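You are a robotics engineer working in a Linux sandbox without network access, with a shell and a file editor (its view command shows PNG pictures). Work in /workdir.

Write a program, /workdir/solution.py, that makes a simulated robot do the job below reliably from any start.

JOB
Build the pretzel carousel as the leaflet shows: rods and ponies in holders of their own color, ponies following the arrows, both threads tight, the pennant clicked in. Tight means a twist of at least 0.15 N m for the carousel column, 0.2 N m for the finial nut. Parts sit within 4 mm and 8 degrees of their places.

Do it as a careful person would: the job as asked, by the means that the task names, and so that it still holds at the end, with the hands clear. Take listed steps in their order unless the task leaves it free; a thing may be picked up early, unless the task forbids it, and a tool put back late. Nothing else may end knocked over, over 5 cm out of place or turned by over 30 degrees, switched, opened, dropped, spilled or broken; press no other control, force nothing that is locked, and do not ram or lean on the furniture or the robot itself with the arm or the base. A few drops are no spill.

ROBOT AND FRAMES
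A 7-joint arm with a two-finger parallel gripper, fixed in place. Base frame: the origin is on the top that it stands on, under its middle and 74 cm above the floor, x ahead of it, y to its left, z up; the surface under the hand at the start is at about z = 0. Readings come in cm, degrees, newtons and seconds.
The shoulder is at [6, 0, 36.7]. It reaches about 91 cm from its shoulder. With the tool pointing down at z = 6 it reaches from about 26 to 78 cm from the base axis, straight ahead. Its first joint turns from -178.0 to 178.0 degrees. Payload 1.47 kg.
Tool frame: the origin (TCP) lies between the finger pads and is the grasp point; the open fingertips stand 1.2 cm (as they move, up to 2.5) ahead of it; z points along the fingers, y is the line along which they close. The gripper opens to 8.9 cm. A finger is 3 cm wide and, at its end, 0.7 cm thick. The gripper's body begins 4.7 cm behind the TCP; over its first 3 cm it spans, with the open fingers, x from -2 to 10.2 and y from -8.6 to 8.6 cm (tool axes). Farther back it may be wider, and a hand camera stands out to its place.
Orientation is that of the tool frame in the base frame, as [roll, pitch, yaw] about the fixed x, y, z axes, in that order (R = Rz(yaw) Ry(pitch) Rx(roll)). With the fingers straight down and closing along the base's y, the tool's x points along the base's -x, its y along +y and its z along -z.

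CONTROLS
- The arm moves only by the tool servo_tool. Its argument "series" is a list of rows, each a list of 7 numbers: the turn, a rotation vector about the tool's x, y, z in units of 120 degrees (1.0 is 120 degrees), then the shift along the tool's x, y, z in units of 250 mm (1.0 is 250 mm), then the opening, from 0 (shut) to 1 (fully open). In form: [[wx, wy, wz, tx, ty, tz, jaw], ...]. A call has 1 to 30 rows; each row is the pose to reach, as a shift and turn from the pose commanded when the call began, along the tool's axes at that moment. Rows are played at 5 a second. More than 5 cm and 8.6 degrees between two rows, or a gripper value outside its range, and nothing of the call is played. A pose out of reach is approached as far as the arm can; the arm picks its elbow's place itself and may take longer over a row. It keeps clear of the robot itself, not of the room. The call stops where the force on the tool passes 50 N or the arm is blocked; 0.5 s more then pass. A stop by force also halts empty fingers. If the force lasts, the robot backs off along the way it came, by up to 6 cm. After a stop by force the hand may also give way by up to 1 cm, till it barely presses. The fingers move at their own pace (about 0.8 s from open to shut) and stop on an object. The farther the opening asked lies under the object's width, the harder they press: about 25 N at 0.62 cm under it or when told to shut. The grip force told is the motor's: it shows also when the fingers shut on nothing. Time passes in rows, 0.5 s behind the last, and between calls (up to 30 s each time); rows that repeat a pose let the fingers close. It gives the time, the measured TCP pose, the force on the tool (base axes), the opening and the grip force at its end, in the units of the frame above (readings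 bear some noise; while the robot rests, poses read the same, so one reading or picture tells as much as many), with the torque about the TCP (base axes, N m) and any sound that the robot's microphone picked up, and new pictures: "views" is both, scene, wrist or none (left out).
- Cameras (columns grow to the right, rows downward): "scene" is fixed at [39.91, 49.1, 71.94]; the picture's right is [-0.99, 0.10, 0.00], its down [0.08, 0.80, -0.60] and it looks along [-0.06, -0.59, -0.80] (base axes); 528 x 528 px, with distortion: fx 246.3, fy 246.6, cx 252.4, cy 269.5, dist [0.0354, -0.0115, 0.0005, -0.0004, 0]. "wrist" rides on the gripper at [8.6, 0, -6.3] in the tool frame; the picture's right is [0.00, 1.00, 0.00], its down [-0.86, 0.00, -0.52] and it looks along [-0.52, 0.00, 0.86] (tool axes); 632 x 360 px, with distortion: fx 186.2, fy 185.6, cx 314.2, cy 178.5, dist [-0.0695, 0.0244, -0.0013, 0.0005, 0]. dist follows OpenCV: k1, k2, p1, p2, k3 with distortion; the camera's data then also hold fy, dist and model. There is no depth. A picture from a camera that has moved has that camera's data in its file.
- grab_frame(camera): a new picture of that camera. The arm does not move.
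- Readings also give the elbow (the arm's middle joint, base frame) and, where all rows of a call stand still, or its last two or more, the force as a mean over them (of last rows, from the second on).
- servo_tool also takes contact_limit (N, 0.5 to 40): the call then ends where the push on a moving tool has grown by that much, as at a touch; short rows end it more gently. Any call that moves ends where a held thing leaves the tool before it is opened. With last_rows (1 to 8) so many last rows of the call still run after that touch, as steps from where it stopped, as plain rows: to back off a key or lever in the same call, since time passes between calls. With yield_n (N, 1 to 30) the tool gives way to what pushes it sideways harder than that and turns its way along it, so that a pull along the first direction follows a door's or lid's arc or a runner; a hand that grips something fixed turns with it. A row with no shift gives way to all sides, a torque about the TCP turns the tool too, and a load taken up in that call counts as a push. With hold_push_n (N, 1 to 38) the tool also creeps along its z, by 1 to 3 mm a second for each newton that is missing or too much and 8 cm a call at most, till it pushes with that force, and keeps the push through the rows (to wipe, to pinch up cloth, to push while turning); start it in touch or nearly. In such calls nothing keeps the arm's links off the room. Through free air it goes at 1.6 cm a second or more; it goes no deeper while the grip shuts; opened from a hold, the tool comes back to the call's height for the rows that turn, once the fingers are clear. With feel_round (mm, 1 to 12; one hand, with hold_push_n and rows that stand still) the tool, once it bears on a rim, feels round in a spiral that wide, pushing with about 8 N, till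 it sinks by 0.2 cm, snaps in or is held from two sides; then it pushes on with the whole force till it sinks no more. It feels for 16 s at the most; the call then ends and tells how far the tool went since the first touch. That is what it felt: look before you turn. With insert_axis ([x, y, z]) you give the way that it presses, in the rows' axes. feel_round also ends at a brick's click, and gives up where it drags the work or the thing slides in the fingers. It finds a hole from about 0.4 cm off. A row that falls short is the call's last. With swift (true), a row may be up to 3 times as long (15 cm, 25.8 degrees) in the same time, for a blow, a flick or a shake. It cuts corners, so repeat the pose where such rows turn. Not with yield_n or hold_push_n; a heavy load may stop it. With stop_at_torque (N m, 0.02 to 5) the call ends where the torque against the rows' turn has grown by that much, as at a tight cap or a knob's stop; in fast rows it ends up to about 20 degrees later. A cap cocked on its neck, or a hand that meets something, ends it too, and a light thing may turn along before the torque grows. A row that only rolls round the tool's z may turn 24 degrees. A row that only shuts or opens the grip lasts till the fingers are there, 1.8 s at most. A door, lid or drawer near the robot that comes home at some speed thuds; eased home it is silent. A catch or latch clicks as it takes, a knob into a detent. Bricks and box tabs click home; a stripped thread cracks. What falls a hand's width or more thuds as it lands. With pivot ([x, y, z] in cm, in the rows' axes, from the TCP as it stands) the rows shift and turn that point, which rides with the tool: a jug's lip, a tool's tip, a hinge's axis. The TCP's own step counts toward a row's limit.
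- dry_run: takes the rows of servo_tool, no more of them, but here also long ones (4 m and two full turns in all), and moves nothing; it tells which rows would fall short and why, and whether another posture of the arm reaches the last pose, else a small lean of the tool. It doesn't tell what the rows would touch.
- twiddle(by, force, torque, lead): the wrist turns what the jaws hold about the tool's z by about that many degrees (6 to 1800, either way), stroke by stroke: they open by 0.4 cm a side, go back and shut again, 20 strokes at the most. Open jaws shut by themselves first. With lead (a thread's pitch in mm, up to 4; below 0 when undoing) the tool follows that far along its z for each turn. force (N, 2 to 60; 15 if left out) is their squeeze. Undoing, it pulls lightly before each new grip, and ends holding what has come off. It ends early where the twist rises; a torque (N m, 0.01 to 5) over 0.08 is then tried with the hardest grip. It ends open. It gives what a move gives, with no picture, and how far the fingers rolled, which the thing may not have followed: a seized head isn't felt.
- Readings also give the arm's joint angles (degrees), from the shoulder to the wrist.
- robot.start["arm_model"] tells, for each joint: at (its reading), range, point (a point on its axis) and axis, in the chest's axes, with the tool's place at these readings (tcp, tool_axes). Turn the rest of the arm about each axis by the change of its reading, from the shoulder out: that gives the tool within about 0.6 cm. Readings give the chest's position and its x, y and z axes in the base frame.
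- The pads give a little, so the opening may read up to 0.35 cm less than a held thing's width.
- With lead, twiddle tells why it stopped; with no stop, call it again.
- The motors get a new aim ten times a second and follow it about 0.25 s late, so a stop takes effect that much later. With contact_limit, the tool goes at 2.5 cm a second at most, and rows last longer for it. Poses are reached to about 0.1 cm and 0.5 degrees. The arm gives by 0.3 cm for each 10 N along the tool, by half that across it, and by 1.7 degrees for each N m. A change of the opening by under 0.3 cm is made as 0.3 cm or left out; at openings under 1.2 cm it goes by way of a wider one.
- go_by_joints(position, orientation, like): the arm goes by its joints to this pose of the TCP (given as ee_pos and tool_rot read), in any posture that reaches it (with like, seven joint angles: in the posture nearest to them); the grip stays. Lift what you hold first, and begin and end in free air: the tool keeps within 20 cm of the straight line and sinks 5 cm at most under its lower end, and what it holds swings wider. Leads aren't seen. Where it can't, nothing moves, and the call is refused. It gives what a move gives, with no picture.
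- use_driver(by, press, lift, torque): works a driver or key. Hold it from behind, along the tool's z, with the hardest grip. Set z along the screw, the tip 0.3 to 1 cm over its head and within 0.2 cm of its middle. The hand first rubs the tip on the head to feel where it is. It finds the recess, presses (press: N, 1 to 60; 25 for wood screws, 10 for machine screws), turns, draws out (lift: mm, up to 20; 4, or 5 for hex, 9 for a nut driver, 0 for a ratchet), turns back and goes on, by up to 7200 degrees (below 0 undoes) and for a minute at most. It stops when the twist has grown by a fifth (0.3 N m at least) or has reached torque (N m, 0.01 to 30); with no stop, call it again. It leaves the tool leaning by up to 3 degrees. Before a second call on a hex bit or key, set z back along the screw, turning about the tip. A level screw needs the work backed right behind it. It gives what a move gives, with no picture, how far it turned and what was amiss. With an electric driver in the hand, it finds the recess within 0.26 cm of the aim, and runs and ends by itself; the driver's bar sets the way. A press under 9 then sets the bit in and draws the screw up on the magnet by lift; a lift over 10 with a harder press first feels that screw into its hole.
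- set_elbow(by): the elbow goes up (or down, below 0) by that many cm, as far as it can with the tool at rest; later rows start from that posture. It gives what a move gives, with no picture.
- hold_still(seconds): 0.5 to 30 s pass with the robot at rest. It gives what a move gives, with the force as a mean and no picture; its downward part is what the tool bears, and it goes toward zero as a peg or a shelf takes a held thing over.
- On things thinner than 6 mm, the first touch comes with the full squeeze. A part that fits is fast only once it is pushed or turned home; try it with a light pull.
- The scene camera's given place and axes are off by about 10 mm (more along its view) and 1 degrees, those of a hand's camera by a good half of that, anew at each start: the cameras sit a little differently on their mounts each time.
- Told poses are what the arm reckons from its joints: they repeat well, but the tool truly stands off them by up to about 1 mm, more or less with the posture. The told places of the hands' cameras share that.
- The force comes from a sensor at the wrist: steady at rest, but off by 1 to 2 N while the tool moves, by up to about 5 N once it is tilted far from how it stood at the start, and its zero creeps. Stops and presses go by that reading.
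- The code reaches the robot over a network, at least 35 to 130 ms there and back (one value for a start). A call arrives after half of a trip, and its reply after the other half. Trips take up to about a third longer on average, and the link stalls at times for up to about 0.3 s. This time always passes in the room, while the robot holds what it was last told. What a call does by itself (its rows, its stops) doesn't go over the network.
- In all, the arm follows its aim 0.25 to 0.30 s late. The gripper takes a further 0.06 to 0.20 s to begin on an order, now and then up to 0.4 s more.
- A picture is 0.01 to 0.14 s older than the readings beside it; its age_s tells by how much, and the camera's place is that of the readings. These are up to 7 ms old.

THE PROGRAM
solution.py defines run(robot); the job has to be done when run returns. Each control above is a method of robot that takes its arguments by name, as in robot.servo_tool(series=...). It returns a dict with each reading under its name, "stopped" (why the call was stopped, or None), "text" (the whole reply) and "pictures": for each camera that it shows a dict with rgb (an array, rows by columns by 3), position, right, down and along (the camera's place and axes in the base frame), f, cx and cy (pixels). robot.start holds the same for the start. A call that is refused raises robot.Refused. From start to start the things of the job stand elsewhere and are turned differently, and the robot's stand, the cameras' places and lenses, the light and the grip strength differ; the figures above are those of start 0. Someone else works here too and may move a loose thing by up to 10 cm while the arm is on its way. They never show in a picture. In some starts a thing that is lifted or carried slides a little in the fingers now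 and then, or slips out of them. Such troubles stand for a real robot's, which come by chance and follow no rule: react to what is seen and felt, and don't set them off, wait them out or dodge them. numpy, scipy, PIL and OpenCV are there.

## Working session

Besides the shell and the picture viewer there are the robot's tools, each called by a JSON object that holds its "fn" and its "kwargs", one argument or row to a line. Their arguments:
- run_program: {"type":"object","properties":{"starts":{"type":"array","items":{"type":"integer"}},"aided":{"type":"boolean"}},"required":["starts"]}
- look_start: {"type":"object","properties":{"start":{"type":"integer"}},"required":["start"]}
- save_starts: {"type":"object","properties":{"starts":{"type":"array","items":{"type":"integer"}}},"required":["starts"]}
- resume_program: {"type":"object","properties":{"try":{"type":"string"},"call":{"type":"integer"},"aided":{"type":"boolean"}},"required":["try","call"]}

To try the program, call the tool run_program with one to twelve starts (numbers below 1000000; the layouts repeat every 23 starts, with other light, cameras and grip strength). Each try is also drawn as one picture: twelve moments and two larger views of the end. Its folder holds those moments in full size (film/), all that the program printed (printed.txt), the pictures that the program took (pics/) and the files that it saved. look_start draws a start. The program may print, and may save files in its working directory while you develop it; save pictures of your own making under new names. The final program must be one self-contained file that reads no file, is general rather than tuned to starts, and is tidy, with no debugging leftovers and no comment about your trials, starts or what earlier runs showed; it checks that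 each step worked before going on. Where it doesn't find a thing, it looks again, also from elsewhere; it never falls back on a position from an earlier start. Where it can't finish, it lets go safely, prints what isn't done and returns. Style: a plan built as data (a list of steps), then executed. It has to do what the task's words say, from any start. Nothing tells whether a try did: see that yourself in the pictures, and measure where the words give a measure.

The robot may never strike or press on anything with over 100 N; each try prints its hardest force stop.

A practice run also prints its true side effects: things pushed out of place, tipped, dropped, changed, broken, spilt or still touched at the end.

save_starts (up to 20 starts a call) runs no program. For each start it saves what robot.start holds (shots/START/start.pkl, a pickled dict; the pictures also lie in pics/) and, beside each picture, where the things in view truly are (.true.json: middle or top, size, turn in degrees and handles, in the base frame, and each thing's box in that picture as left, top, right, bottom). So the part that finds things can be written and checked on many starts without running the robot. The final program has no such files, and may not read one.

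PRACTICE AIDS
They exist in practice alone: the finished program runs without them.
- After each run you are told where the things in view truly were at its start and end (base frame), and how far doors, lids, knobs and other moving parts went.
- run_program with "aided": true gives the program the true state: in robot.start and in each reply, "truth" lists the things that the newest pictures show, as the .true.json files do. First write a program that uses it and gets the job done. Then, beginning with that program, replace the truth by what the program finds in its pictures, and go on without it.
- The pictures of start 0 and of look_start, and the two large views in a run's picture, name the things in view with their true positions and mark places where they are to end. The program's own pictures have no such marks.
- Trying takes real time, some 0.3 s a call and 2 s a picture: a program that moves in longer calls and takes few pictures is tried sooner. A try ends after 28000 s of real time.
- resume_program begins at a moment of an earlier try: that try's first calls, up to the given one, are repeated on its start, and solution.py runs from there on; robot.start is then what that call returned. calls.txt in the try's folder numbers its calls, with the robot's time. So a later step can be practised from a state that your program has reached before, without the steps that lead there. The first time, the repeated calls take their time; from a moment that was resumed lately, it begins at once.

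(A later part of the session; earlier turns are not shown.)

```bash
cd /workdir && cat src/b_solids.py src/c_view.py src/d_body.py src/e_table.py
```

```text
# ---------------------------------------------------------------- solids

class Blocks:
    """Boxes and cylinders, for distances and lines of sight. A size is (half x, half y, half z, radius)."""

    def __init__(self, poses=(), sizes=()):
        self.poses = np.array(poses, float).reshape(-1, 4, 4)
        self.sizes = np.array(sizes, float).reshape(-1, 4)

    def __add__(self, other):
        return Blocks(np.r_[self.poses, other.poses], np.r_[self.sizes, other.sizes])

    def moved(self, T):
        return Blocks(T @ self.poses, self.sizes)

    def local(self, P):
        return (P[None] - self.poses[:, None, :3, 3]) @ self.poses[:, :3, :3]

    def distances(self, P):
        """Signed distance from each block to each point."""
        q = np.abs(self.local(P)) - self.sizes[:, None, :3]
        side = (np.hypot(np.maximum(q[..., 0], 0), np.maximum(q[..., 1], 0))
                + np.minimum(np.maximum(q[..., 0], q[..., 1]), 0) - self.sizes[:, 3:])
        return np.hypot(np.maximum(side, 0), np.maximum(q[..., 2], 0)) + np.minimum(np.maximum(side, q[..., 2]), 0)

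    def nearest(self, P):
        """Distance from each of many points to the nearest block."""
        return functools.reduce(np.minimum, (Blocks(*block).distances(P)[0] for block in zip(self.poses, self.sizes)))

    def gap(self, balls, far=6.0):
        """Least distance to any of the balls (x, y, z, radius), told up to 'far'."""
        if not len(self.poses) or not len(balls):
            return far
        middle = balls[:, :3].mean(axis=0)
        spread = (np.linalg.norm(balls[:, :3] - middle, axis=1) + balls[:, 3]).max()
        near = self.distances(middle[None])[:, 0] < spread + far
        if not near.any():
            return far
        return min(far, float((Blocks(self.poses[near], self.sizes[near]).distances(balls[:, :3]) - balls[:, 3]).min()))

    def balls(self):
        """Balls that fill the blocks well enough to keep them off other things."""
        balls = []
        for T, (hx, hy, hz, radius) in zip(self.poses, self.sizes):
            r = max(0.35, min(hx + radius, hy + radius, hz))
            pitch = 1.2 * max(r, 0.8)
            xs, ys, zs = (np.linspace(-1, 1, math.ceil(2 * max(h - r, 0) / pitch) + 1) * max(h - r, 0) for h in (hx, hy, hz))
            plan = [(x, y, 0) for x in xs for y in ys]
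            for rho in np.arange(radius - r, 0.1, -2.5 * pitch):
                plan += list(ring(rho, 0, math.ceil(2 * np.pi * rho / pitch)))
            balls += [(*apply(T, p + z * UP), r) for p in plan for z in zs]
        return np.array(balls)

    def hides(self, eye, P, grow=0.0):
        """Which points lie behind a block, seen from the eye."""
        if not len(self.poses):
            return np.zeros(len(P), bool)
        o = self.local(eye[None])
        d = self.local(P) - o
        d = np.where(np.abs(d) < 1e-9, 1e-9, d)
        radius = self.sizes[:, 3:]
        half = np.maximum(self.sizes[:, None, :3] + np.c_[radius, radius, 0 * radius][:, None] + grow, 0.01)
        t0, t1 = (-half - o) / d, (half - o) / d
        enter, leave = np.minimum(t0, t1).max(axis=2), np.maximum(t0, t1).min(axis=2)
        a = (d[..., :2] ** 2).sum(axis=2)
        b = (d[..., :2] * o[..., :2]).sum(axis=2)
        root = b * b - a * ((o[..., :2] ** 2).sum(axis=2) - (radius + grow) ** 2)
        reach = np.sqrt(np.maximum(root, 0))
        enter = np.where(radius > 0, np.maximum(enter, (-b - reach) / a), enter)
        leave = np.where(radius > 0, np.minimum(leave, (-b + reach) / a), leave)
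        return ((enter < leave) & (enter < 1) & (leave > 0)).any(axis=0)


def box(x0, x1, y0, y1, z0, z1, T=np.eye(4)):
    return Blocks([T @ frame(((x0 + x1) / 2, (y0 + y1) / 2, (z0 + z1) / 2))],
                  [(abs(x1 - x0) / 2, abs(y1 - y0) / 2, abs(z1 - z0) / 2, 0)])


def cylinder(r, z0, z1, T=np.eye(4)):
    return Blocks([T @ frame((0, 0, (z0 + z1) / 2))], [(0, 0, abs(z1 - z0) / 2, r)])


def rectangle(hx, hy):
    return [(-hx, -hy), (hx, -hy), (hx, hy), (-hx, hy)]


def ring(r, z, count, first=0.0):
    return np.array([polar(r, first + 360 * k / count, z) for k in range(count)])


def spaced(a, b, pitch, trim=0.0):
    """Evenly spread points between a and b, away from both ends."""
    a, b = np.asarray(a, float), np.asarray(b, float)
    length = norm(b - a)
    n = max(1, round((length - 2 * trim) / pitch))
    return a + np.outer((trim + (np.arange(n) + 0.5) / n * max(length - 2 * trim, 0)) / max(length, 2 * trim), b - a)


class Lathe:
    """A turned shape. Its profile (r, z) runs with the material on its left, so from the bottom up on the outside."""

    def __init__(self, profile, T=np.eye(4), pitch=0.3):
        self.T, self.pitch = T, pitch
        self.profile = np.array(profile, float)
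        d = np.diff(self.profile, axis=0)
        self.normals = np.c_[d[:, 1], -d[:, 0]] / np.linalg.norm(d, axis=1, keepdims=True)

    def outline(self, eye):
        """Rows of (point, tangent, outward direction) where the shape's outline is seen from the eye."""
        rows = [np.zeros((0, 9))]
        for (r, z), n0, n1 in zip(self.profile[1:-1], self.normals[:-1], self.normals[1:]):
            if n0[0] * n1[1] - n0[1] * n1[0] < 0.05:
                continue
            a = np.linspace(0, 2 * np.pi, max(12, round(2 * np.pi * r / self.pitch)), endpoint=False)
            out = np.c_[np.cos(a), np.sin(a), 0 * a]
            P = r * out + z * UP
            N0, N1 = n0[0] * out + n0[1] * UP, n1[0] * out + n1[1] * UP
            seen = ((eye - P) * N0).sum(axis=1) * ((eye - P) * N1).sum(axis=1) < 0
            rows.append(np.c_[P, np.cross(UP, out), N0 + N1][seen])
        for a, b, n in zip(self.profile[:-1], self.profile[1:], self.normals):
            cosine = (n @ a - n[1] * eye[2]) / max(n[0] * math.hypot(eye[0], eye[1]), 1e-9)
            if n[0] > 0.1 and abs(cosine) < 1 and norm(b - a) > 0.3:
                for sign in (-1, 1):
                    out = polar(1, heading(eye) + sign * math.degrees(math.acos(cosine)))
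                    A, B = a[0] * out + a[1] * UP, b[0] * out + b[1] * UP
                    P = spaced(A, B, self.pitch, 0.08)
                    rows.append(np.c_[P, np.tile(np.r_[B - A, n[0] * out + n[1] * UP], (len(P), 1))])
        return np.concatenate(rows)


class Prism:
    """A polygon (counter-clockwise; clockwise for a hole) drawn out from z0 to z1. With z0 == z1 it is paint."""

    def __init__(self, polygon, z0, z1, T=np.eye(4), pitch=0.3, faces=(1,)):
        self.T = T
        corners = np.c_[np.array(polygon, float), np.zeros(len(polygon))]
        self.paint = z0 == z1
        rows = []
        for a, b in zip(corners, np.roll(corners, -1, axis=0)):
            side = np.cross(b - a, UP) / norm(b - a)
            for face in faces if norm(b - a) > 0.25 else ():
                P = spaced(a, b, pitch, 0.1) + (z1 if face > 0 else z0) * UP
                rows.append(np.c_[P, np.tile(np.r_[b - a, side, face * UP], (len(P), 1))])
        self.rows = np.concatenate(rows)

    def outline(self, eye):
        P, along, side, cap = np.split(self.rows, 4, axis=1)
        sees_side, sees_cap = ((eye - P) * side).sum(axis=1) > 0, ((eye - P) * cap).sum(axis=1) > 0
        if self.paint:
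            return np.c_[P, along, side][sees_cap]
        return np.c_[P, along, side + cap][sees_side != sees_cap]


# ---------------------------------------------------------------- pictures

ROD_COLOURS = ("pink", "white")
PONY_COLOURS = ("blue", "yellow", "purple")

# Relative to the table top: the two ends of a stretch in (greenness, blueness), and bounds of lightness.
COLOURS = {"table": ((0.0, 0.02), (-0.015, -0.05), -9, 9),
           "white": ((-0.11, -0.08), (-0.16, -0.21), -0.15, 9),
           "pink": ((-0.27, -0.2), (-0.48, -0.33), -0.5, 9),
           "brown": ((-0.15, -0.25), (-0.17, -0.47), -9, -0.25),
           "wood": ((-0.05, -0.3), (-0.05, -0.43), -0.7, 9),
           "yellow": ((0.02, -0.43), (0.32, -0.85), -9, 9),
           "blue": ((-0.11, 0.04), (-0.07, 0.2), -9, 9),
           "purple": ((-0.3, -0.08), (-0.48, -0.04), -9, 9),
           "green": ((0.12, 0.03), (0.45, 0.35), -9, 9),
           "dark": ((-0.13, -0.1), (-0.15, -0.15), -9, -0.7)}
MIXED = {"candy": ROD_COLOURS, "paint": PONY_COLOURS, "brass": ("yellow",)}


def likenesses(tone):
    """From 0 to 1 for each named colour: how well tones, taken relative to the table's, agree with it."""
    apart = {}
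    for colour, (a, b, darkest, lightest) in COLOURS.items():
        d, stretch = tone[..., :2] - np.float32(a), np.float32(b) - np.float32(a)
        d -= np.clip(d @ stretch / (stretch @ stretch), 0, 1)[..., None] * stretch
        beyond = np.maximum(0, np.maximum(darkest - tone[..., 2], tone[..., 2] - lightest))
        apart[colour] = (d[..., 0] ** 2 + d[..., 1] ** 2) / 0.045 ** 2 + (beyond / 0.12) ** 2
    nearest = np.min(list(apart.values()), axis=0)
    likeness = {colour: np.exp(0.44 * nearest - 0.5 * d) for colour, d in apart.items()}
    return likeness | {name: np.max([likeness[c] for c in colours], axis=0) for name, colours in MIXED.items()}


def tones(rgb):
    """Greenness, blueness and lightness, as logarithms."""
    r, g, b = np.moveaxis(np.log(rgb + 4), -1, 0)
    return np.stack([g - (r + b) / 2, (b - r) / 2, (r + g + b) / 3], axis=-1)


def is_teal(tone):
    return (tone[..., 0] > 0.06) & (tone[..., 0] < 0.25) & (tone[..., 1] > 0) & (tone[..., 1] < 0.3)


class View:
    """One picture with its camera, and the blocks of the gripper and its load that stand in it."""

    def __init__(self, picture, mount=np.eye(4), gripper=Blocks(), load=Blocks(), teal_before=(0.13, 0.11, 4.85)):
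        self.rgb = np.asarray(picture["rgb"])
        u, _, vt = np.linalg.svd(np.array([picture["right"], picture["down"], picture["along"]], float).T)
        self.told = frame(picture["position"], u @ vt)
        self.T = self.told @ mount
        self.focal = np.array([picture["f"], picture.get("fy", picture["f"])], float)
        self.centre = np.array([picture["cx"], picture["cy"]], float)
        self.dist = np.array(picture.get("dist", np.zeros(5)), float)
        self.gripper, self.hand = gripper, gripper + load
        self.smooth = cv2.GaussianBlur(np.float32(self.rgb), (0, 0), 0.6)
        tone = tones(self.smooth)
        teal = is_teal(tone)
        self.teal = np.median(tone[teal], axis=0) if teal.mean() > 0.05 else teal_before
        self.tone = (tone - self.teal).astype(np.float32)

    @property
    def eye(self):
        return self.T[:3, 3]

    def colours(self):
        return {colour: np.uint8(255 * likeness) for colour, likeness in likenesses(self.tone).items()}

    def likeness(self, colour):
        return self.colours[colour] / np.float32(255)

    def project(self, P, T=None):
        """Pixels of the points; far outside the picture for what lies behind or beside the camera."""
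        q = apply(inv(self.T if T is None else T), P)
        depth = np.maximum(q[..., 2], 1e-3)
        x, y = np.clip(q[..., 0] / depth, -2.4, 2.4), np.clip(q[..., 1] / depth, -1.6, 1.6)
        k1, k2, p1, p2, k3 = self.dist[:5]
        r2 = x * x + y * y
        gain = 1 + r2 * (k1 + r2 * (k2 + r2 * k3))
        uv = np.stack([x * gain + 2 * p1 * x * y + p2 * (r2 + 2 * x * x),
                       y * gain + p1 * (r2 + 2 * y * y) + 2 * p2 * x * y], axis=-1) * self.focal + self.centre
        return np.where(((q[..., 2] > 1e-3) & (np.abs(x) < 2.4) & (np.abs(y) < 1.6))[..., None], uv, -1e3)

    def inside(self, uv, border=3):
        rows, columns = self.rgb.shape[:2]
        return ((uv >= border) & (uv < np.array([columns, rows]) - 1 - border)).all(axis=-1)

    def rays(self, uv):
        camera = np.array([[self.focal[0], 0, self.centre[0]], [0, self.focal[1], self.centre[1]], [0, 0, 1]])
        n = cv2.undistortPointsIter(np.asarray(uv, float).reshape(-1, 1, 2), camera, self.dist, None, None,
                                    (cv2.TERM_CRITERIA_COUNT, 20, 0)).reshape(-1, 2)
        return np.c_[n, np.ones(len(n))] @ self.T[:3, :3].T


def sample(image, uv):
    """Values of an image at the pixels uv (any shape), interpolated."""
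    flat_uv = uv.reshape(-1, 2).astype(np.float32)
    n = len(flat_uv)
    padded = np.zeros((n // 1000 + 1, 1000, 2), np.float32)
    padded.reshape(-1, 2)[:n] = flat_uv
    out = cv2.remap(image, padded, None, cv2.INTER_LINEAR, borderMode=cv2.BORDER_REPLICATE)
    return out.reshape((-1,) + image.shape[2:])[:n].reshape(uv.shape[:-1] + image.shape[2:])


# ---------------------------------------------------------------- the robot's body

FULL_OPENING = 8.9
CAMERA_PLACE = np.array([8.6, 0.0, -6.3])
CAMERA_LOOK = np.array([-0.5155, 0.0, 0.8569])

# Tubes round the links with all joints at zero: link, one end, other end, radius.
ARM_TUBES = [(0, (6, -1.5, 37), (6, 0, 28), 5.6),
             (1, (6, 8.5, 37), (6, 8.5, 49), 5.2), (1, (6, 8.5, 49), (6, -1.5, 49), 5.2),
             (2, (6, 0, 55), (11.3, 0, 66), 5.0), (2, (11.3, 3, 66), (11.3, -3, 66), 5.0),
             (3, (11.3, -6.5, 66), (3.5, -6.5, 75), 4.6), (3, (3.5, -6.5, 75), (3.5, 2.5, 75), 4.8),
             (4, (3.5, 0, 81), (3.5, 1, 88), 4.8), (4, (3.5, 1, 88), (3.5, 4, 100.3), 4.2),
             (5, (3.5, -1, 100.3), (-4.1, 0, 99), 4.4), (5, (-4.1, 0, 100), (-4.1, 0, 108), 4.2)]

# The robot's stand: plate, pedestal, the arm's foot and the camera pole.
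STAND = (box(-14.2, 14.2, -13.4, 22.0, 7.0, 10.1) + cylinder(11.0, 0, 8) + cylinder(6.4, 10, 12, flat(6, 0))
         + cylinder(5.2, 12, 26, flat(6, 0)) + box(-5, 2, -3.5, 3.5, 10, 18) + cylinder(4.0, 10, 200, flat(-10, 19)))


def tip_reach(width):
    """How far the fingertips stand ahead of the TCP at this opening."""
    return math.sqrt(5.5 ** 2 - (width / 2 - 0.9) ** 2) - 2.99


def string(a, b, radius, pitch):
    """Balls from a to b."""
    a, b = np.asarray(a, float), np.asarray(b, float)
    P = np.linspace(a, b, max(2, math.ceil(norm(b - a) / pitch) + 1))
    return np.c_[P, np.full(len(P), radius)]


def moved_balls(T, balls):
    return np.c_[apply(T, balls[:, :3]), balls[:, 3]]


def knuckle(width):
    """Where a finger is hinged, and the elbow of the link that carries it (y, z in the tool frame)."""
    hinge = np.array([width / 2 + 2.6, tip_reach(width) - 6.1])
    root = np.array([3.5, -9.1])
    along = (hinge - root) / 5.5
    return hinge, root + 4.5 * along + 2.15 * np.array([along[1], -along[0]]), root


@functools.lru_cache(maxsize=None)
def finger_balls(width):
    tip, inner = tip_reach(width), width / 2
    balls = [string((x, inner + 0.35, tip - 0.35), (x, inner + 0.35, tip - 3.6), 0.35, 0.6)
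             for x in (-1.15, -0.4, 0.4, 1.15)]
    balls += [string((x, inner + 0.85, tip - 1.5), (x, inner + 1.1, tip - 3.8), 0.55, 0.7) for x in (-0.6, 0.6)]
    balls = np.concatenate(balls)
    return np.r_[balls, balls * (1, -1, 1, 1)]


@functools.lru_cache(maxsize=None)
def palm_balls(width):
    """The gripper without its finger pads, with the camera."""
    hinge, elbow, root = knuckle(width)
    balls = [string((0, *hinge), (0, *elbow), 0.85, 0.9), string((0, *elbow), (0, *root), 0.85, 0.9)]
    for x in (-0.65, 0.65):
        balls += [string((x, width / 2 + 1.3, hinge[1] + 1.8), (x, *hinge), 0.8, 0.9),
                  string((x, width / 2 + 1.1, hinge[1] + 1.5), (x, 2.0, -7.0), 0.7, 1.0)]
    balls += [string((x, 0.5, -5.6), (x, 4.3, -5.6), 0.95, 1.0) for x in (-1.35, 0, 1.35)]
    balls += [string((x, 0.8, z), (x, y, z), r, 1.6) for side in (-1, 1)
              for x, y, z, r in ((0.9 * side, 3.7, -7.4, 1.7), (1.0 * side, 3.2, -10, 2.2), (1.0 * side, 2.2, -13, 2.8))]
    balls += [string((-4.4, y, -9.3), (-4.4, y, -11.5), 1.5, 1.1) for y in (0.7, 2.0)]
    balls = np.concatenate(balls)
    camera = np.r_[[[9.5, 0, -8.2, 2.5]], string((8, 0, -9.6), (3.5, 0, -13.2), 1.0, 1.2)]
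    return np.r_[balls, balls * (1, -1, 1, 1), camera]


def hand_blocks(width):
    """What of the gripper stands in its own camera's picture (tool frame)."""
    tip = tip_reach(width)
    hinge, elbow, _ = knuckle(width)
    blocks = box(-2.4, 2.4, -5.4, 5.4, -15, -4.6)
    for s in (-1, 1):
        blocks += box(-1.5, 1.5, s * width / 2, s * (width / 2 + 0.8), tip - 1.2, tip)
        blocks += box(-1.5, 1.5, s * width / 2, s * (width / 2 + 1.5), tip - 4.0, tip - 0.9)
        blocks += box(-1.5, 1.5, s * min(width / 2, 1.2), s * (elbow[0] + 0.8), -9, hinge[1] + 1.4)
        blocks += box(-1.5, 1.5, s * width / 2, s * (hinge[0] + 0.4), hinge[1], tip - 3.6)
    return blocks


ARM_BALLS = np.concatenate([string(a, b, r, 3.5) for _, a, b, r in ARM_TUBES])
ARM_LINKS = np.concatenate([[link] * len(string(a, b, r, 3.5)) for link, a, b, r in ARM_TUBES])


def arm_centres(links):
    """Centres of the balls round the arm, given the link motions of one posture or of many."""
    L = links[..., ARM_LINKS, :, :]
    return (L[..., :3, :3] @ ARM_BALLS[:, :3, None])[..., 0] + L[..., :3, 3]


# ---------------------------------------------------------------- the table and the room

TALLEST = 28.0


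def grid(xs, ys, z=0.0):
    return np.stack(np.meshgrid(xs, ys, [z], indexing="ij"), axis=-1)[:, :, 0]


class Table:
    """The teal top as a rectangle, x along its length. Its ends count as walls, its far side as a full bench."""

    def __init__(self, views):
        cells = grid(np.arange(-130.0, 131), np.arange(-130.0, 131))
        teal, seen = np.zeros((2,) + cells.shape[:2], np.uint8)
        for view in views:
            uv = view.project(cells)
            shown = view.inside(uv) & (np.linalg.norm(cells - view.eye, axis=-1) < 3 * view.eye[2])
            teal |= shown & is_teal(sample(tones(cv2.GaussianBlur(view.smooth, (0, 0), 1.0)), uv))
            seen |= shown
        count, labels, stats, _ = cv2.connectedComponentsWithStats(cv2.morphologyEx(teal, cv2.MORPH_OPEN, None))
        if count < 2 or stats[1:, 4].max() < 1500:
            raise Trouble("the table top is not in view")
        main = 1 + np.argmax(stats[1:, 4])
        away = cv2.distanceTransform((labels != main).astype(np.uint8), cv2.DIST_L2, 3)
        top = np.isin(labels, [k for k in range(1, count) if stats[k, 4] > 60 and away[labels == k].min() < 25])
        rim = top & (cv2.erode(top.astype(np.uint8), None) == 0)
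        true_edge = cv2.erode(seen, None, iterations=2)[rim] > 0

        def support(yaw):
            q = (cells[rim] @ rot("z", yaw))[:, :2]
            return np.exp(-(np.minimum(q - q.min(axis=0), q.max(axis=0) - q).min(axis=1)[true_edge] / 2) ** 2).sum()

        yaw = max(np.arange(0, 90, 0.5), key=support)
        extent = np.ptp(cells[rim] @ rot("z", yaw), axis=0)
        yaw += 90 * (extent[1] > extent[0])
        q = cells[rim] @ rot("z", yaw)
        self.T = frame(rot("z", yaw) @ (q.min(axis=0) + q.max(axis=0)) / 2, rot("z", yaw))
        self.half = np.ptp(q, axis=0)[:2] / 2
        x, y = self.half
        self.top = box(-x, x, -y, y, -10, 0, self.T)
        self.unexplored = box(-x, x, -y, y, 0, TALLEST, self.T)
        far = -np.sign(inv(self.T)[1, 3])
        self.room = STAND + box(-x, x, far * y, far * (y + 80), -10, TALLEST, self.T)
        for s in (-1, 1):
            self.room += box(s * (x - 2), s * (x + 80), -200, 200, -10, 200, self.T)

    def inset(self, P):
        """How far points lie inside the table's edges."""
        return (self.half - np.abs(apply(inv(self.T), P)[..., :2])).min(axis=-1)
```

```bash
cd /workdir && cat src/a_kin.py src/i_motion.py src/j_arm.py src/k_mover.py
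```

```text
# ---------------------------------------------------------------- frames

UP = np.array([0.0, 0.0, 1.0])


def rot(axis, deg):
    """Rotation matrix about 'x', 'y' or 'z'."""
    c, s = math.cos(math.radians(deg)), math.sin(math.radians(deg))
    if axis == "x":
        return np.array([[1, 0, 0], [0, c, -s], [0, s, c]])
    if axis == "y":
        return np.array([[c, 0, s], [0, 1, 0], [-s, 0, c]])
    return np.array([[c, -s, 0], [s, c, 0], [0, 0, 1]])


def frame(p=(0, 0, 0), R=None):
    T = np.eye(4)
    T[:3, 3] = p
    if R is not None:
        T[:3, :3] = R
    return T


def flat(x, y, yaw=0.0, z=0.0):
    """Frame of something that stands upright."""
    return frame((x, y, z), rot("z", yaw))


def inv(T):
    return frame(-T[:3, :3].T @ T[:3, 3], T[:3, :3].T)


def apply(T, P):
    return np.asarray(P, float) @ T[:3, :3].T + T[:3, 3]


def shifted(T, d):
    return frame(T[:3, 3] + d, T[:3, :3])


def heading(v):
    return math.degrees(math.atan2(v[1], v[0]))


def yaw_of(T):
    return heading(T[:3, 0])


def wrap(deg, period=360.0):
    return (deg + period / 2) % period - period / 2


def polar(r, deg, z=0.0):
    return np.array([r * math.cos(math.radians(deg)), r * math.sin(math.radians(deg)), z])


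def norm(v):
    return float(np.linalg.norm(v))


def turn_between(A, B):
    """Angle between two frames, in degrees."""
    return math.degrees(math.acos(np.clip((np.trace(A[:3, :3].T @ B[:3, :3]) - 1) / 2, -1, 1)))


def twist(x):
    """Frame from a shift and a rotation vector in degrees."""
    return frame(x[:3], Rotation.from_rotvec(x[3:], degrees=True).as_matrix())


def untwist(T):
    return np.r_[T[:3, 3], Rotation.from_matrix(T[:3, :3]).as_rotvec(degrees=True)]


def hand_pose(p, side, lean=0.0):
    """Tool frame at p. The camera stands toward the heading 'side'; lean > 0 tips the hand toward it."""
    return frame(p, rot("z", side) @ rot("y", lean) @ np.diag([1.0, -1.0, -1.0]))


# ---------------------------------------------------------------- kinematics

class Kinematics:
    """Batched forward and inverse kinematics from the robot's own arm model."""

    def __init__(self, start):
        model = start["arm_model"]
        chest = np.array(start["chest position"], float)
        self.limits = np.array(model["range"], float)
        self.axes = np.array(model["axis"], float)
        self.axes /= np.linalg.norm(self.axes, axis=1, keepdims=True)
        self.points = np.array(model["point"], float) + chest
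        u, _, vt = np.linalg.svd(np.array(model["tool_axes"], float).T)
        self.tool = frame(np.array(model["tcp"], float) + chest, u @ vt)
        links = self.links(-np.array([model["at"]], float))[0]
        self.axes = np.einsum("jab,jb->ja", links[:, :3, :3], self.axes)
        self.points = np.einsum("jab,jb->ja", links[:, :3, :3], self.points) + links[:, :3, 3]
        self.tool = links[6] @ self.tool
        self.shoulder = self.points[0]

    def links(self, Q):
        """Motion of each link from the posture with all joints at zero: (n, 7, 4, 4)."""
        a = np.radians(Q)[..., None, None]
        K = np.cross(np.eye(3)[None], self.axes[:, None, :])
        R = np.eye(3) + np.sin(a) * K + (1 - np.cos(a)) * (K @ K)
        T = np.zeros((len(Q), 7, 4, 4))
        T[..., :3, :3] = R
        T[..., :3, 3] = self.points - (R @ self.points[..., None])[..., 0]
        T[..., 3, 3] = 1
        for j in range(1, 7):
            T[:, j] = T[:, j - 1] @ T[:, j]
        return T

    def forward(self, Q):
        return self.links(np.atleast_2d(Q))[:, 6] @ self.tool

    def refine(self, Q, goals, rounds=14):
        """Newton steps toward the goals with the upper arm's roll (joint 3) held; gives postures and success."""
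        Q = np.array(Q, float)
        free = [0, 1, 3, 4, 5, 6]
        error = np.zeros(len(Q))
        todo = np.arange(len(Q))
        for _ in range(rounds):
            L = self.links(Q[todo])
            T = L[:, 6] @ self.tool
            G = goals[todo]
            e = np.c_[G[:, :3, 3] - T[:, :3, 3],
                      20 * Rotation.from_matrix(G[:, :3, :3] @ T[:, :3, :3].transpose(0, 2, 1)).as_rotvec()]
            error[todo] = np.linalg.norm(e, axis=1)
            left = error[todo] > 0.02
            if not left.any():
                break
            todo, L, T, e = todo[left], L[left], T[left], e[left]
            w = (L[..., :3, :3] @ self.axes[..., None])[..., 0]
            o = (L[..., :3, :3] @ self.points[..., None])[..., 0] + L[..., :3, 3]
            J = np.concatenate([np.cross(w, T[:, None, :3, 3] - o), 20 * w], axis=2)[:, free]
            step = np.linalg.solve(J @ J.transpose(0, 2, 1) + 0.5 * np.eye(6), J @ e[..., None])[..., 0]
            step *= np.minimum(1, 0.6 / (np.abs(step).max(axis=1, keepdims=True) + 1e-9))
            Q[np.ix_(todo, free)] += np.degrees(step)
        return Q, error < 0.05

    def solve(self, goals, roll=0.0, flip=0):
        """Postures with the elbow up that reach the goals; flip = 1 or -1 turns the wrist over."""
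        goals = np.asarray(goals)
        d = goals[:, :3, 3] - 18 * goals[:, :3, 2] - self.shoulder
        Q = np.tile([0.0, 15.0, roll, 110.0, 150.0 * flip, -50.0 if flip else 55.0, 0.0], (len(goals), 1))
        Q[:, 0] = np.degrees(np.arctan2(d[:, 1], d[:, 0])) - roll
        M = self.forward(Q)[:, :3, :3].transpose(0, 2, 1) @ goals[:, :3, :3]
        Q[:, 6] = np.degrees(np.arctan2(M[:, 1, 0] - M[:, 0, 1], M[:, 0, 0] + M[:, 1, 1]))
        Q, ok = self.refine(Q, goals, 25)
        Q[:, [0, 1, 4, 5, 6]] = wrap(Q[:, [0, 1, 4, 5, 6]])
        return Q, ok

    def slack(self, Q):
        """Degrees left to each joint's nearer limit."""
        return np.minimum(Q - self.limits[:, 0], self.limits[:, 1] - Q)


# ---------------------------------------------------------------- postures and routes

BRANCHES = [(0, 0), (30, 0), (-30, 0), (60, 0), (-60, 0), (85, 0), (-85, 0), (30, 1), (-30, 1), (60, 1), (-60, 1)]
LEAST_SLACK = np.array([8, 8, 8, 3.5, 10, 12, 12])
WRIST_BEND = 145.0
FOLD_MARGIN = 1.8
ARM_MARGIN = 2.5
TRAVEL_MARGIN = 2.2


def padded(balls, margin):
    return balls + (0, 0, 0, margin)


def hand_balls(width, load=np.zeros((0, 4))):
    return np.r_[finger_balls(width), palm_balls(width), load]


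class Motion:
    """Finds postures and routes that keep the arm, and the balls that ride on its tool, off given blocks.
    All margins are scaled by 'caution'."""

    def __init__(self, start):
        self.kin, self.caution = Kinematics(start), 1.0
        self.kin.limits[5, 1] = min(self.kin.limits[5, 1], WRIST_BEND)

    def fold(self, Q):
        """How far the forearm and the wrist are from meeting the upper arm."""
        P, upper, outer = arm_centres(self.kin.links(Q)), ARM_LINKS == 1, ARM_LINKS >= 4
        apart = ARM_BALLS[upper, 3:] + ARM_BALLS[outer, 3] + np.where(ARM_LINKS[outer] == 4, 1.3, 4.3)
        return (np.linalg.norm(P[:, upper, None] - P[:, None, outer], axis=3) - apart).min(axis=(1, 2))

    def within_limits(self, Q):
        return (self.kin.slack(Q) > LEAST_SLACK * self.caution).all(axis=-1) & (self.fold(Q) > FOLD_MARGIN * self.caution)

    def strain(self, Q):
        """Cost of postures: near a limit or a singularity the arm is apt to swing its elbow."""
        tight = np.maximum(0, 1 - np.c_[self.kin.slack(Q) / LEAST_SLACK, self.fold(Q) / FOLD_MARGIN] / 3).sum(axis=-1)
        return (2.5 * tight + np.abs(Q[..., 2]) / 45 + 1.2 * (np.abs(Q[..., 4]) > 100)
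                + 1.5 * np.maximum(0, 1 - np.abs(Q[..., 5]) / 20) + 2 * np.maximum(0, 1 - Q[..., 3] / 40))

    def postures(self, goals):
        """For each goal, its postures as (strain, joints), the easiest first."""
        found = [[] for _ in goals]
        for roll, flip in BRANCHES if len(goals) else ():
            Q, ok = self.kin.solve(goals, roll, flip)
            strain = self.strain(Q)
            for k in np.flatnonzero(ok & self.within_limits(Q)):
                found[k].append((strain[k], Q[k]))
        return [sorted(options, key=lambda option: option[0]) for options in found]

    def spare(self, q, riders, blocks):
        """Room to spare in one posture; below 0 something is too near."""
        links = self.kin.links(q[None])[0]
        arm = np.c_[arm_centres(links), ARM_BALLS[:, 3]]
        riders = moved_balls(links[6] @ self.kin.tool, riders)
        trunk, outer = arm[ARM_LINKS <= 2], np.r_[arm[ARM_LINKS == 5], riders[::3]]
        own = (np.linalg.norm(trunk[:, None, :3] - outer[:, :3], axis=2) - trunk[:, 3:] - outer[:, 3]).min()
        own = min(own - 1.0, self.fold(q[None])[0] - 0.5)
        return min(blocks.gap(padded(arm[ARM_LINKS > 0], ARM_MARGIN * max(self.caution, 0.8))), blocks.gap(riders), own)

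    def swing(self, a, b):
        """Postures on the way from a to b, close enough to miss nothing between them."""
        n = math.ceil(np.abs(b - a) @ (0.8, 0.8, 0.5, 0.6, 0.35, 0.35, 0.15) / 1.5) + 1
        return np.linspace(a, b, n + 1)

    def route(self, a, b, riders, blocks):
        """Postures to pass on the way from a to b, b included; None where there is no way."""
        riders = padded(riders, TRAVEL_MARGIN - 0.4)
        floors = {0: min(0, self.spare(a, riders, blocks) - 0.2), 1: min(0, self.spare(b, riders, blocks) - 0.2)}
        nodes = np.array([a, b] + self.vias(a, b, riders, blocks))
        cost = np.linalg.norm((nodes[:, None] - nodes) * (1, 1, 0.6, 0.8, 0.6, 0.6, 0.4), axis=2) + 25
        free = set()
        for _ in range(150):
            _, before = dijkstra(cost, indices=1, return_predecessors=True)
            if before[0] < 0:
                return None
            path = [0]
            while path[-1] != 1:
                path.append(before[path[-1]])
            for i, j in zip(path, path[1:]):
                if (i, j) not in free:
                    Q = self.swing(nodes[i], nodes[j])
                    floor = np.linspace(floors.get(i, 0), floors.get(j, 0), len(Q))
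                    order = np.random.default_rng(0).permutation(len(Q))
                    if any(self.spare(Q[k], riders, blocks) < floor[k] for k in order):
                        cost[i, j] = cost[j, i] = np.inf
                        break
                    free.add((i, j))
            else:
                return list(nodes[path[1:]])
        return None

    def vias(self, a, b, riders, blocks):
        """Free postures that a route may use: both ends raised or drawn in, and some scattered between them."""
        seeds, goals = [], []
        for q in (a, b, (a + b) / 2):
            T = self.kin.forward(q)[0]
            out = (T[:3, 3] - self.kin.shoulder) * (1, 1, 0)
            for rise, pull in itertools.product((6, 13, 22, 32), (0, 0.6)):
                seeds.append(q)
                goals.append(shifted(T, rise * UP + pull * (42 / norm(out) - 1) * out))
        Q, ok = self.kin.refine(seeds, np.array(goals), 25)
        Q = Q[ok]
        if len(Q):
            rng = np.random.default_rng(1)
            mixes = np.where(rng.random((60, 7)) < 0.5, Q[rng.integers(len(Q), size=60)], Q[rng.integers(len(Q), size=60)])
            Q = np.r_[Q, mixes + rng.normal(0, 12, (60, 7))]
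        return [q for q in Q[(self.kin.slack(Q) > 3).all(axis=1)] if self.spare(q, riders, blocks) > 0.3]

    def legs(self, a, b):
        """The swing from a to b, cut into legs over which the tool stays near a straight line."""
        P = self.kin.forward(np.linspace(a, b, 9))[:, :3, 3]
        astray = np.linalg.norm(P - np.linspace(P[0], P[-1], 9), axis=1).max()
        if astray < 14 and P[:, 2].min() > min(P[0, 2], P[-1, 2]) - 3:
            return [b]
        return self.legs(a, (a + b) / 2) + self.legs((a + b) / 2, b)

    def along(self, q, poses):
        """Postures that follow poses from q, as far as the arm can without a jump."""
        Q, ok = self.kin.refine(np.tile(q, (len(poses), 1)), np.array(poses), 25)
        ok &= self.within_limits(Q) & (np.abs(np.diff(np.r_[[q], Q], axis=0)).max(axis=1) < 14)
        return Q[:np.argmin(np.r_[ok, False])]


# ---------------------------------------------------------------- the arm

class Arm:
    """The robot's controls in terms of frames, with the latest readings. It is the host of what it holds."""

    def __init__(self, robot):
        self.robot, self.reading, self.guests, self.clicks, self.arrived = robot, robot.start, [], 0, True
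        self.asked, self.asked_width = self.T, min(robot.start["gripper_width"], FULL_OPENING)

    @property
    def T(self):
        return frame(self.reading["ee_pos"], Rotation.from_euler("xyz", self.reading["tool_rot"], degrees=True).as_matrix())

    @property
    def joints(self):
        return np.array(self.reading["joint angles"], float)

    @property
    def width(self):
        return self.reading["gripper_width"]

    def call(self, control, asked=None, **arguments):
        """Uses a control; 'asked' is the pose that it leaves commanded, where that is known."""
        try:
            self.reading = getattr(self.robot, control)(**arguments)
        except self.robot.Refused as refusal:
            raise Trouble(f"{control} was refused: {refusal}") from refusal
        there = asked is not None and norm((asked - self.T)[:3, 3]) < 0.4 and turn_between(asked, self.T) < 2
        self.arrived = there and not self.reading["stopped"]
        self.asked = asked if self.arrived else self.T
        self.clicks += any(line.startswith("heard") and ("snap" in line or "click" in line)
                           for line in self.reading["text"].splitlines())
        return self.reading

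    def play(self, rows, **options):
        """Plays rows of a shift (cm) and a turn (degrees) in the tool's frame; tells whether it got to their end."""
        series = [[*map(float, np.r_[row[3:] / 120, row[:3] / 25]), self.asked_width / FULL_OPENING] for row in rows]
        self.call("servo_tool", self.asked @ twist(rows[-1]), series=series, views="none", **options)
        return self.arrived

    def slide(self, goal, step=3.0, turn=6.0, **options):
        """Moves the tool straight to the goal; tells whether it got there without a stop."""
        for _ in range(6):
            way = untwist(inv(self.asked) @ goal)
            n = max(1, math.ceil(norm(way[:3]) / step), math.ceil(norm(way[3:]) / turn))
            rows = [way * k / n for k in range(1, min(n, 29) + 1)]
            if not self.play(rows + rows[-1:], **options):
                break
            if n <= 29:
                return True
        return False

    def set_jaws(self, width):
        self.asked_width = min(max(width, 0.0), FULL_OPENING)
        self.play([np.zeros(6)])

    def swing(self, goal, posture):
        self.call("go_by_joints", goal, position=goal[:3, 3].tolist(), like=posture.tolist(),
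                  orientation=Rotation.from_matrix(goal[:3, :3]).as_euler("xyz", degrees=True).tolist())

    def picture(self, camera="wrist"):
        return self.robot.grab_frame(camera=camera)["pictures"][camera]


# ---------------------------------------------------------------- travel

CRUISE = 15.0


def lowest(T, balls):
    return (apply(T, balls[:, :3])[:, 2] - balls[:, 3]).min()


class Mover:
    """Takes the hand and its load through free air, over all loose things where it can."""

    def __init__(self, arm, motion, scene):
        self.arm, self.motion, self.scene = arm, motion, scene

    def riders(self):
        loads = [moved_balls(load.local, load.shape.balls) for load in self.arm.guests]
        return np.concatenate([hand_balls(round(self.arm.width, 1))] + loads)

    def fits(self, posture):
        return self.motion.spare(posture, padded(self.riders(), TRAVEL_MARGIN), self.scene.obstacles()) > 0.3

    def go(self, goal, posture):
        """Tells whether there was a way."""
        here, riders, blocks = self.arm.joints, self.riders(), self.scene.obstacles()
        floor = box(-200, 200, -200, 200, -1, min(CRUISE, lowest(self.arm.T, riders), lowest(goal, riders)) - TRAVEL_MARGIN)
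        route = self.motion.route(here, posture, riders, blocks + floor) or self.motion.route(here, posture, riders, blocks)
        if route is None:
            return False
        stops = [q for a, b in zip([here] + route, route) for q in self.motion.legs(a, b)]
        for q in stops[:-1]:
            self.swing(q)
        self.swing(posture, goal)
        return True

    def swing(self, posture, goal=None, halvings=3):
        """Goes to a posture by the joints; where the robot refuses that, in two halves."""
        try:
            self.arm.swing(self.motion.kin.forward(posture)[0] if goal is None else goal, posture)
        except Trouble:
            if not halvings:
                raise
            self.swing((self.arm.joints + posture) / 2, None, halvings - 1)
            self.swing(posture, goal, halvings - 1)
        if self.arm.reading["stopped"]:
            raise Trouble(f"the arm was stopped on its way: {self.arm.reading['stopped']}")
```

```bash
cd /workdir && cat devrun.py lg.py ed.py t_plan.py t_job.py t_hand.py dv.py
```

```text
# development: runs lib's job with logging of calls and fits
import sys; sys.path.insert(0,'/workdir')
import lib, dev, pickle, numpy as np, builtins, traceback, time, resource
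from lib import *
SH={k:v for k,v in vars(lib).items() if isinstance(v,Shape)}
class Pk(pickle.Pickler):
    def persistent_id(s,o):
        if isinstance(o,Shape): return [k for k,v in SH.items() if v is o][0]
        if isinstance(o,dev.Spy): return 'robot'
def save(o,path): Pk(open(path,'wb')).dump(o)
def load(path,robot=None):
    class Up(pickle.Unpickler):
        def persistent_load(s,k): return robot if k=='robot' else SH[k]
    return Up(open(path,'rb')).load()
def main(robot,resume=None):
    pickle.dump(dict(robot.start),open('start.pkl','wb'))
    r=dev.Spy(robot); P=dev.P; t0=time.time()
    def pr(*a):
        P('##',*a,'[%.0fs]'%(time.time()-t0)); builtins.print(*a)
    lib.print=pr
    adj=lib.adjust
    def adjust(fits,views,*a,**k):
        B=[f.thing.T for f in fits]; out=adj(fits,views,*a,**k)
        if len(fits)==1 and getattr(r,'busy',0):
            f=fits[0]; t=f.thing; D=inv(f.about)@t.T@inv(B[0])@f.about; e=''
            c=[x for x in (r.truth or []) if x['name'].split()[-1]==t.name.split()[-1]]
            if c:
                mid=apply(t.T,(t.shape.balls[:,:3].min(0)+t.shape.balls[:,:3].max(0))/2*(0,0,1)); x=min(c,key=lambda x:norm(mid-x['centre']))
                e='| err %s z0 %.1f/%.1f tilt %s'%(np.round(mid-x['centre'],2)[:2],t.T[2,3],x['foot_top_z'][0],x['tilt'])
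                if t.shape in(BASE,GUIDE,PONY): e+=' dyaw %.1f'%wrap(yaw_of(t.T)-x['yaw'],60)
            P('   fit',t,'HELD' if t.held else '','n%d m%.2f'%(f.count,f.match),np.round(D[:3,3],2),np.round(Rotation.from_matrix(D[:3,:3]).as_rotvec(degrees=True),1),e)
        return out
    lib.adjust=adjust
    prep=Job.prepare
    def prepare(s):
        if resume:
            j,plan,k=load(resume,r); s.__dict__.update(j.__dict__); s.arm.reading=robot.start; r.calls=int(resume.split('job')[-1].split('.')[0]); plan=plan[k:]
        else: plan=prep(s)
        r.busy=1; r.job=s; r.plan=plan; pr('prepared',len(plan)); return plan
    Job.prepare=prepare
    co=Job.carry_out
    def carry_out(s,step):
        save((s,r.plan,[x is step for x in r.plan].index(True)),'job%04d.pkl'%r.calls); return co(s,step)
    Job.carry_out=carry_out
    if resume: Job.__init__=lambda s,robot:None
    call=Arm.call
    def call2(s,control,asked=None,**k):
        out=call(s,control,asked,**k)
        if asked is not None and not out['stopped']: r.errs.append((control,len(k.get('series',[])),untwist(inv(asked)@s.T),(s.T-asked)[:3,3]))
        return out
    Arm.call=call2; r.errs=[]
    look=Eyes.look
    def look2(s):
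        v=look(s)
        rd=s.arm.reading; s.arm.reading={k:x for k,x in rd.items() if k not in('pictures','truth')}
        save(s,'s%03d.pkl'%(r.n-1)); s.arm.reading=rd; return v
    Eyes.look=look2
    try: lib.run(r)
    except Exception: P(traceback.format_exc()); raise
    finally: pickle.dump(r.errs,open('errs.pkl','wb')); P('## end real %.0fs cpu %.0fs mem %d'%(time.time()-t0,time.process_time(),resource.getrusage(0).ru_maxrss/1024))
import sys,re,glob
d=sorted(glob.glob('/workdir/runs/%s_start%s'%tuple(sys.argv[1].split(':'))))[0]
L=open(d+'/log.txt').read().split('\n'); a=int(sys.argv[2]); b=int(sys.argv[3]); on=False
for l in L:
    m=re.match(r'(\d+) ',l)
    if m: on=a<=int(m.group(1))<=b
    if on:
        l=re.sub(r"\{'contact_limit': ([\d.]+)\}",r'c\1',l); l=re.sub(r' t [\d.]+','',l); l=l.replace(', ',',').replace('servo ','')
        if 'v' not in sys.argv[4:]: l=re.sub(r' T \[.*?\]','',l)
        if 'q' not in sys.argv[4:]: l=re.sub(r' q \[.*?\]| dq3 -?0','',l)
        if 'mean force' in l: l=re.sub(r"'mean force: \[.*?\]',?",'',l)
        if l.strip() not in('','[]'): print(re.sub(' +',' ',l)[:230])
def sub(path, a, b, n=1):
    path='/workdir/src/'+path if not path.startswith('/') else path
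    s=open(path).read(); assert a in s,(path,a); open(path,'w').write(s.replace(a,b,n))
def between(path, a, b, new):
    path='/workdir/src/'+path
    s=open(path).read(); i=s.index(a); j=s.index(b,i) if b else len(s); open(path,'w').write(s[:i]+new+s[j:])
import sys; sys.path.insert(0,'/workdir')
from dv import *
import os
def offline(d):
    """scene from the six survey pictures of a run folder"""
    st=pickle.load(open(d+'/start.pkl','rb')); f=d+'/stock.pkl'
    V=[pview(p) for p in sorted(glob.glob(d+'/p0*.pkl'))[:6]]
    class R: start=st
    scene=Scene(Table(V)); eyes=Eyes(Mover(Arm(R),Motion(st),scene)); kit=Kit()
    if os.path.exists(f):
        S,m=pickle.load(open(f,'rb'))
        for v in V: v.T=v.told@m
        for t,(T,rest) in zip(kit.loose,S): t.put(T,rest=rest); scene.things+=t.family()
        scene.explored=True
    else:
        eyes.arm.slide=lambda *a:0; eyes.survey=lambda *a:V
        eyes.take_stock(kit); pickle.dump(([(t.T,t.rest) for t in kit.loose],eyes.mount),open(f,'wb'))
    eyes.read_colours(kit,V)
    tp=[t for t in true_things(full_truth(int(d.split('start')[1]))) if t.shape is PONY][0]
    for p in kit.ponies:
        if turn_between(p.T,tp.T)>90: p.local=p.local@flat(0,0,180)
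    kit.pennant.local=kit.pennant.seat.pose@flat(0,0,180)@PENNANT_SAG
    return kit,scene,eyes
def lean(T): return np.degrees(np.arcsin(-T[2,0]))
if __name__=='__main__':
  for a in sys.argv[1:]:
    d=rdir(*a.split(':'))[0]; kit,scene,eyes=offline(d); pl=Planner(eyes.motion,scene); sh=eyes.motion.kin.shoulder
    out=[]; t0=time.time(); plan=make_plan(kit,sh); r0=norm((kit.base.T[:3,3]-sh)[:2])
    eyes.motion.caution=1.3; site=pl.better_site(kit.base,plan); t1=time.time()-t0
    if site: out.append('SITE moved %.0f'%norm((seat_pose(site)-kit.base.T)[:3,3])); kit.base.settle(site,site.turns[0])
    for s in plan:
        eyes.motion.caution=1; m=pl.next_move(s.thing,s.seat); b=''
        if not m: eyes.motion.caution=.5; m=pl.next_move(s.thing,s.seat); b='B'
        if not m or m.cost>4.5 or b: out.append(s.thing.name[-3:]+(' --' if not m else ' %s%.1f%s'%(b,m.cost,'' if m.seat is s.seat else '*')))
        s.thing.settle(s.seat,s.seat.turns[0])
    print(a,'r%.0f>%.0f %.0fs'%(r0,norm((kit.base.T[:3,3]-sh)[:2]),t1),'|'.join(out),flush=True)
import sys; sys.path.insert(0,'/workdir')
import devrun, collections
from lib import *
def lean(T): return np.degrees(np.arcsin(-T[2,0]))
def why(pl,thing,seat,grips):
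    S=Stances(pl,thing,grips,seat); C=collections.defaultdict(collections.Counter)
    for k,(g,T) in enumerate(S.ways):
        key=(g.width,round(lean(T@g.pose)))
        if not S.postures[k]: C[key]['ik']+=1; continue
        tool=T@g.pose
        if not np.isfinite(S.crampedness(g,T)):
            f=S.blocks.gap(moved_balls(tool,np.r_[finger_balls(g.opening),finger_balls(g.width)])); p=S.blocks.gap(moved_balls(tool,palm_balls(g.opening)))
            C[key]['fing' if f<0.1 else 'palm' if p<0.4 else 'own/spin']+=1; continue
        if C[key]['OK']>1: continue
        while np.isfinite(S.cost[k]) and not S.work_out(k): pass
        if k in S.paths: C[key]['OK']+=1; C[key]['c']=round(S.cost[k],1); continue
        own=thing.shape.blocks.moved(T).gap(moved_balls(tool,hand_balls(g.opening)))
        C[key]['ownfinger' if own<0.05 else 'path']+=1
    return ' '.join('%s%s'%(k,{a:b for a,b in v.items() if b}) for k,v in C.items()).replace("'",'').replace('np.float64','')
if __name__=='__main__':
    job,plan,k=devrun.load(sys.argv[1]); s=plan[k]; t=s.thing; pl=job.planner
    print(t,t.T[:3,3],seat_pose(s.seat)[:3,3],'q',job.arm.joints)
    print('  pick',why(pl,t,None,t.shape.rests[t.rest].grips))
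    print('  seat',why(pl,t,s.seat,grips_for(t,"upright",s.seat)))
from t_held import *
import collections
def in_hand(e,t,v,drops=(0,0.35,0.7,1.05,1.4,-0.35,-0.7),spread=(0.02,0.15,0.3,2,0,0)):
    T0=t.T; res=[]; axes=rot('z',heading(e.arm.T[:3,1])-90)
    for d in drops:
        t.local=inv(e.arm.T)@shifted(T0,-d*UP); f=Fit(t,e.scene,spread,axes); adjust([f],[v],(4,2.5,1.5))
        D=untwist(inv(frame(T0[:3,3],axes))@t.T@inv(T0)@frame(T0[:3,3],axes)); res.append((f.match,f.count,D))
    t.local=inv(e.arm.T)@T0
    return res
if __name__=='__main__':
    out=collections.defaultdict(list)
    for d,n,name in CASES:
        e,v,t=case(d,n); r=in_hand(e,t,v); b=max(r,key=lambda x:x[0]); z=r[0]
        lean=round(np.degrees(np.arcsin(-(inv(t.T)@e.arm.T)[2,0])))
        out[name,round(e.arm.width)].append((d[-2:],n,lean,z[0],z[1],*z[2][1:4],b[0],b[2][2]))
    pickle.dump(dict(out),open('hand.pkl','wb'))
    for k,L in out.items():
        A=np.array([x[3:] for x in L]); print(k,len(L),'match,count,dy,dz,rx,bestmatch,bestdz\n  med',np.median(A,0),'\n  mad',1.48*np.median(np.abs(A-np.median(A,0)),0))
        for x in L:
            if abs(x[-1])>0.2 or x[3]<.45 or abs(x[5])>.2: print('     ',x[:3],np.array(x[3:]))
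import sys; sys.path.insert(0,'/workdir')
import pickle,glob,time
from lib import *
import geo
np.set_printoptions(precision=2,suppress=True,linewidth=170)
def rpy(r): return Rotation.from_euler('xyz',r,degrees=True).as_matrix()
def pview(path,mount=np.eye(4)):
    p=pickle.load(open(path,'rb')); v=View(p,mount,hand_blocks(p['w']).moved(frame(p['ee_pos'],rpy(p['tool_rot'])))); v.pic=p; return v
def rdir(run,st=''): return sorted(glob.glob(f'/workdir/runs/{run}_start{st or "*"}'))
def true_things(truth):
    out=[]
    for t in truth:
        n=t['name']; c=np.array(t['centre']); z0=t['foot_top_z'][0]
        sh={'base':BASE,'guide':GUIDE,'rod':ROD,'pony':PONY,'canopy':CANOPY,'column':COLUMN,'nut':NUT}.get(n.split()[-1])
        if sh is None: continue
        th=Thing(n,sh,n.split()[0] if sh in(ROD,PONY) else None)
        if sh is COLUMN and t['tilt']>45: th.put(flat(c[0],c[1],t['yaw'])@flat(-8.54,0)@sh.rests['lying'].pose)
        else: th.put(flat(c[0],c[1],t['yaw'],z0))
        out.append(th)
    return out
def overlay(things,v,size=400,hiders=Blocks(),pad=8,label=''):
    P,uv,n=seen_outline(things,v,hiders)
    if not len(uv): return np.zeros((size,size,3),np.uint8)
    m=(uv.min(0)+uv.max(0))/2; h=np.ptp(uv,axis=0).max()/2+pad; k=size/2/h
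    M=np.array([[k,0,size/2-k*m[0]],[0,k,size/2-k*m[1]]])
    im=cv2.warpAffine(v.rgb.astype(np.uint8)[:,:,::-1],M,(size,size),flags=cv2.INTER_CUBIC)
    for q in uv: cv2.circle(im,tuple(np.round((M@[*q,1])*16).astype(int)),14,(0,0,255),-1,cv2.LINE_AA,4)
    cv2.putText(im,label,(3,14),0,.5,(0,255,255))
    return im
def sheet(ims,c=4):
    ims=list(ims)
    while len(ims)%c: ims.append(ims[0]*0)
    cv2.imwrite('/workdir/v/a.png',np.vstack([np.hstack(ims[i:i+c]) for i in range(0,len(ims),c)]))
def true_holders(th):
    rods=[t for t in th if t.shape is ROD]; pk=np.mean([t.T[:3,3] for t in rods if t.colour=='pink'],0); wh=np.mean([t.T[:3,3] for t in rods if t.colour=='white'],0)
    c=(pk+wh)/2+(wh-pk)/11.4*(-1.9); rack=Thing('rack',RACK).put(flat(c[0],c[1],heading(pk-wh)-90))
    po=[t for t in th if t.shape is PONY]; c=np.mean([t.T[:3,3] for t in po],0); tray=Thing('tray',TRAY).put(flat(c[0],c[1],yaw_of(po[0].T)))
    return rack,tray
def full_truth(st):
    T=geo.truth(st%23); o={}
    for t in T: o[(t['name'],tuple(np.round(t['centre'],0)))]=t
    return list(o.values())
```

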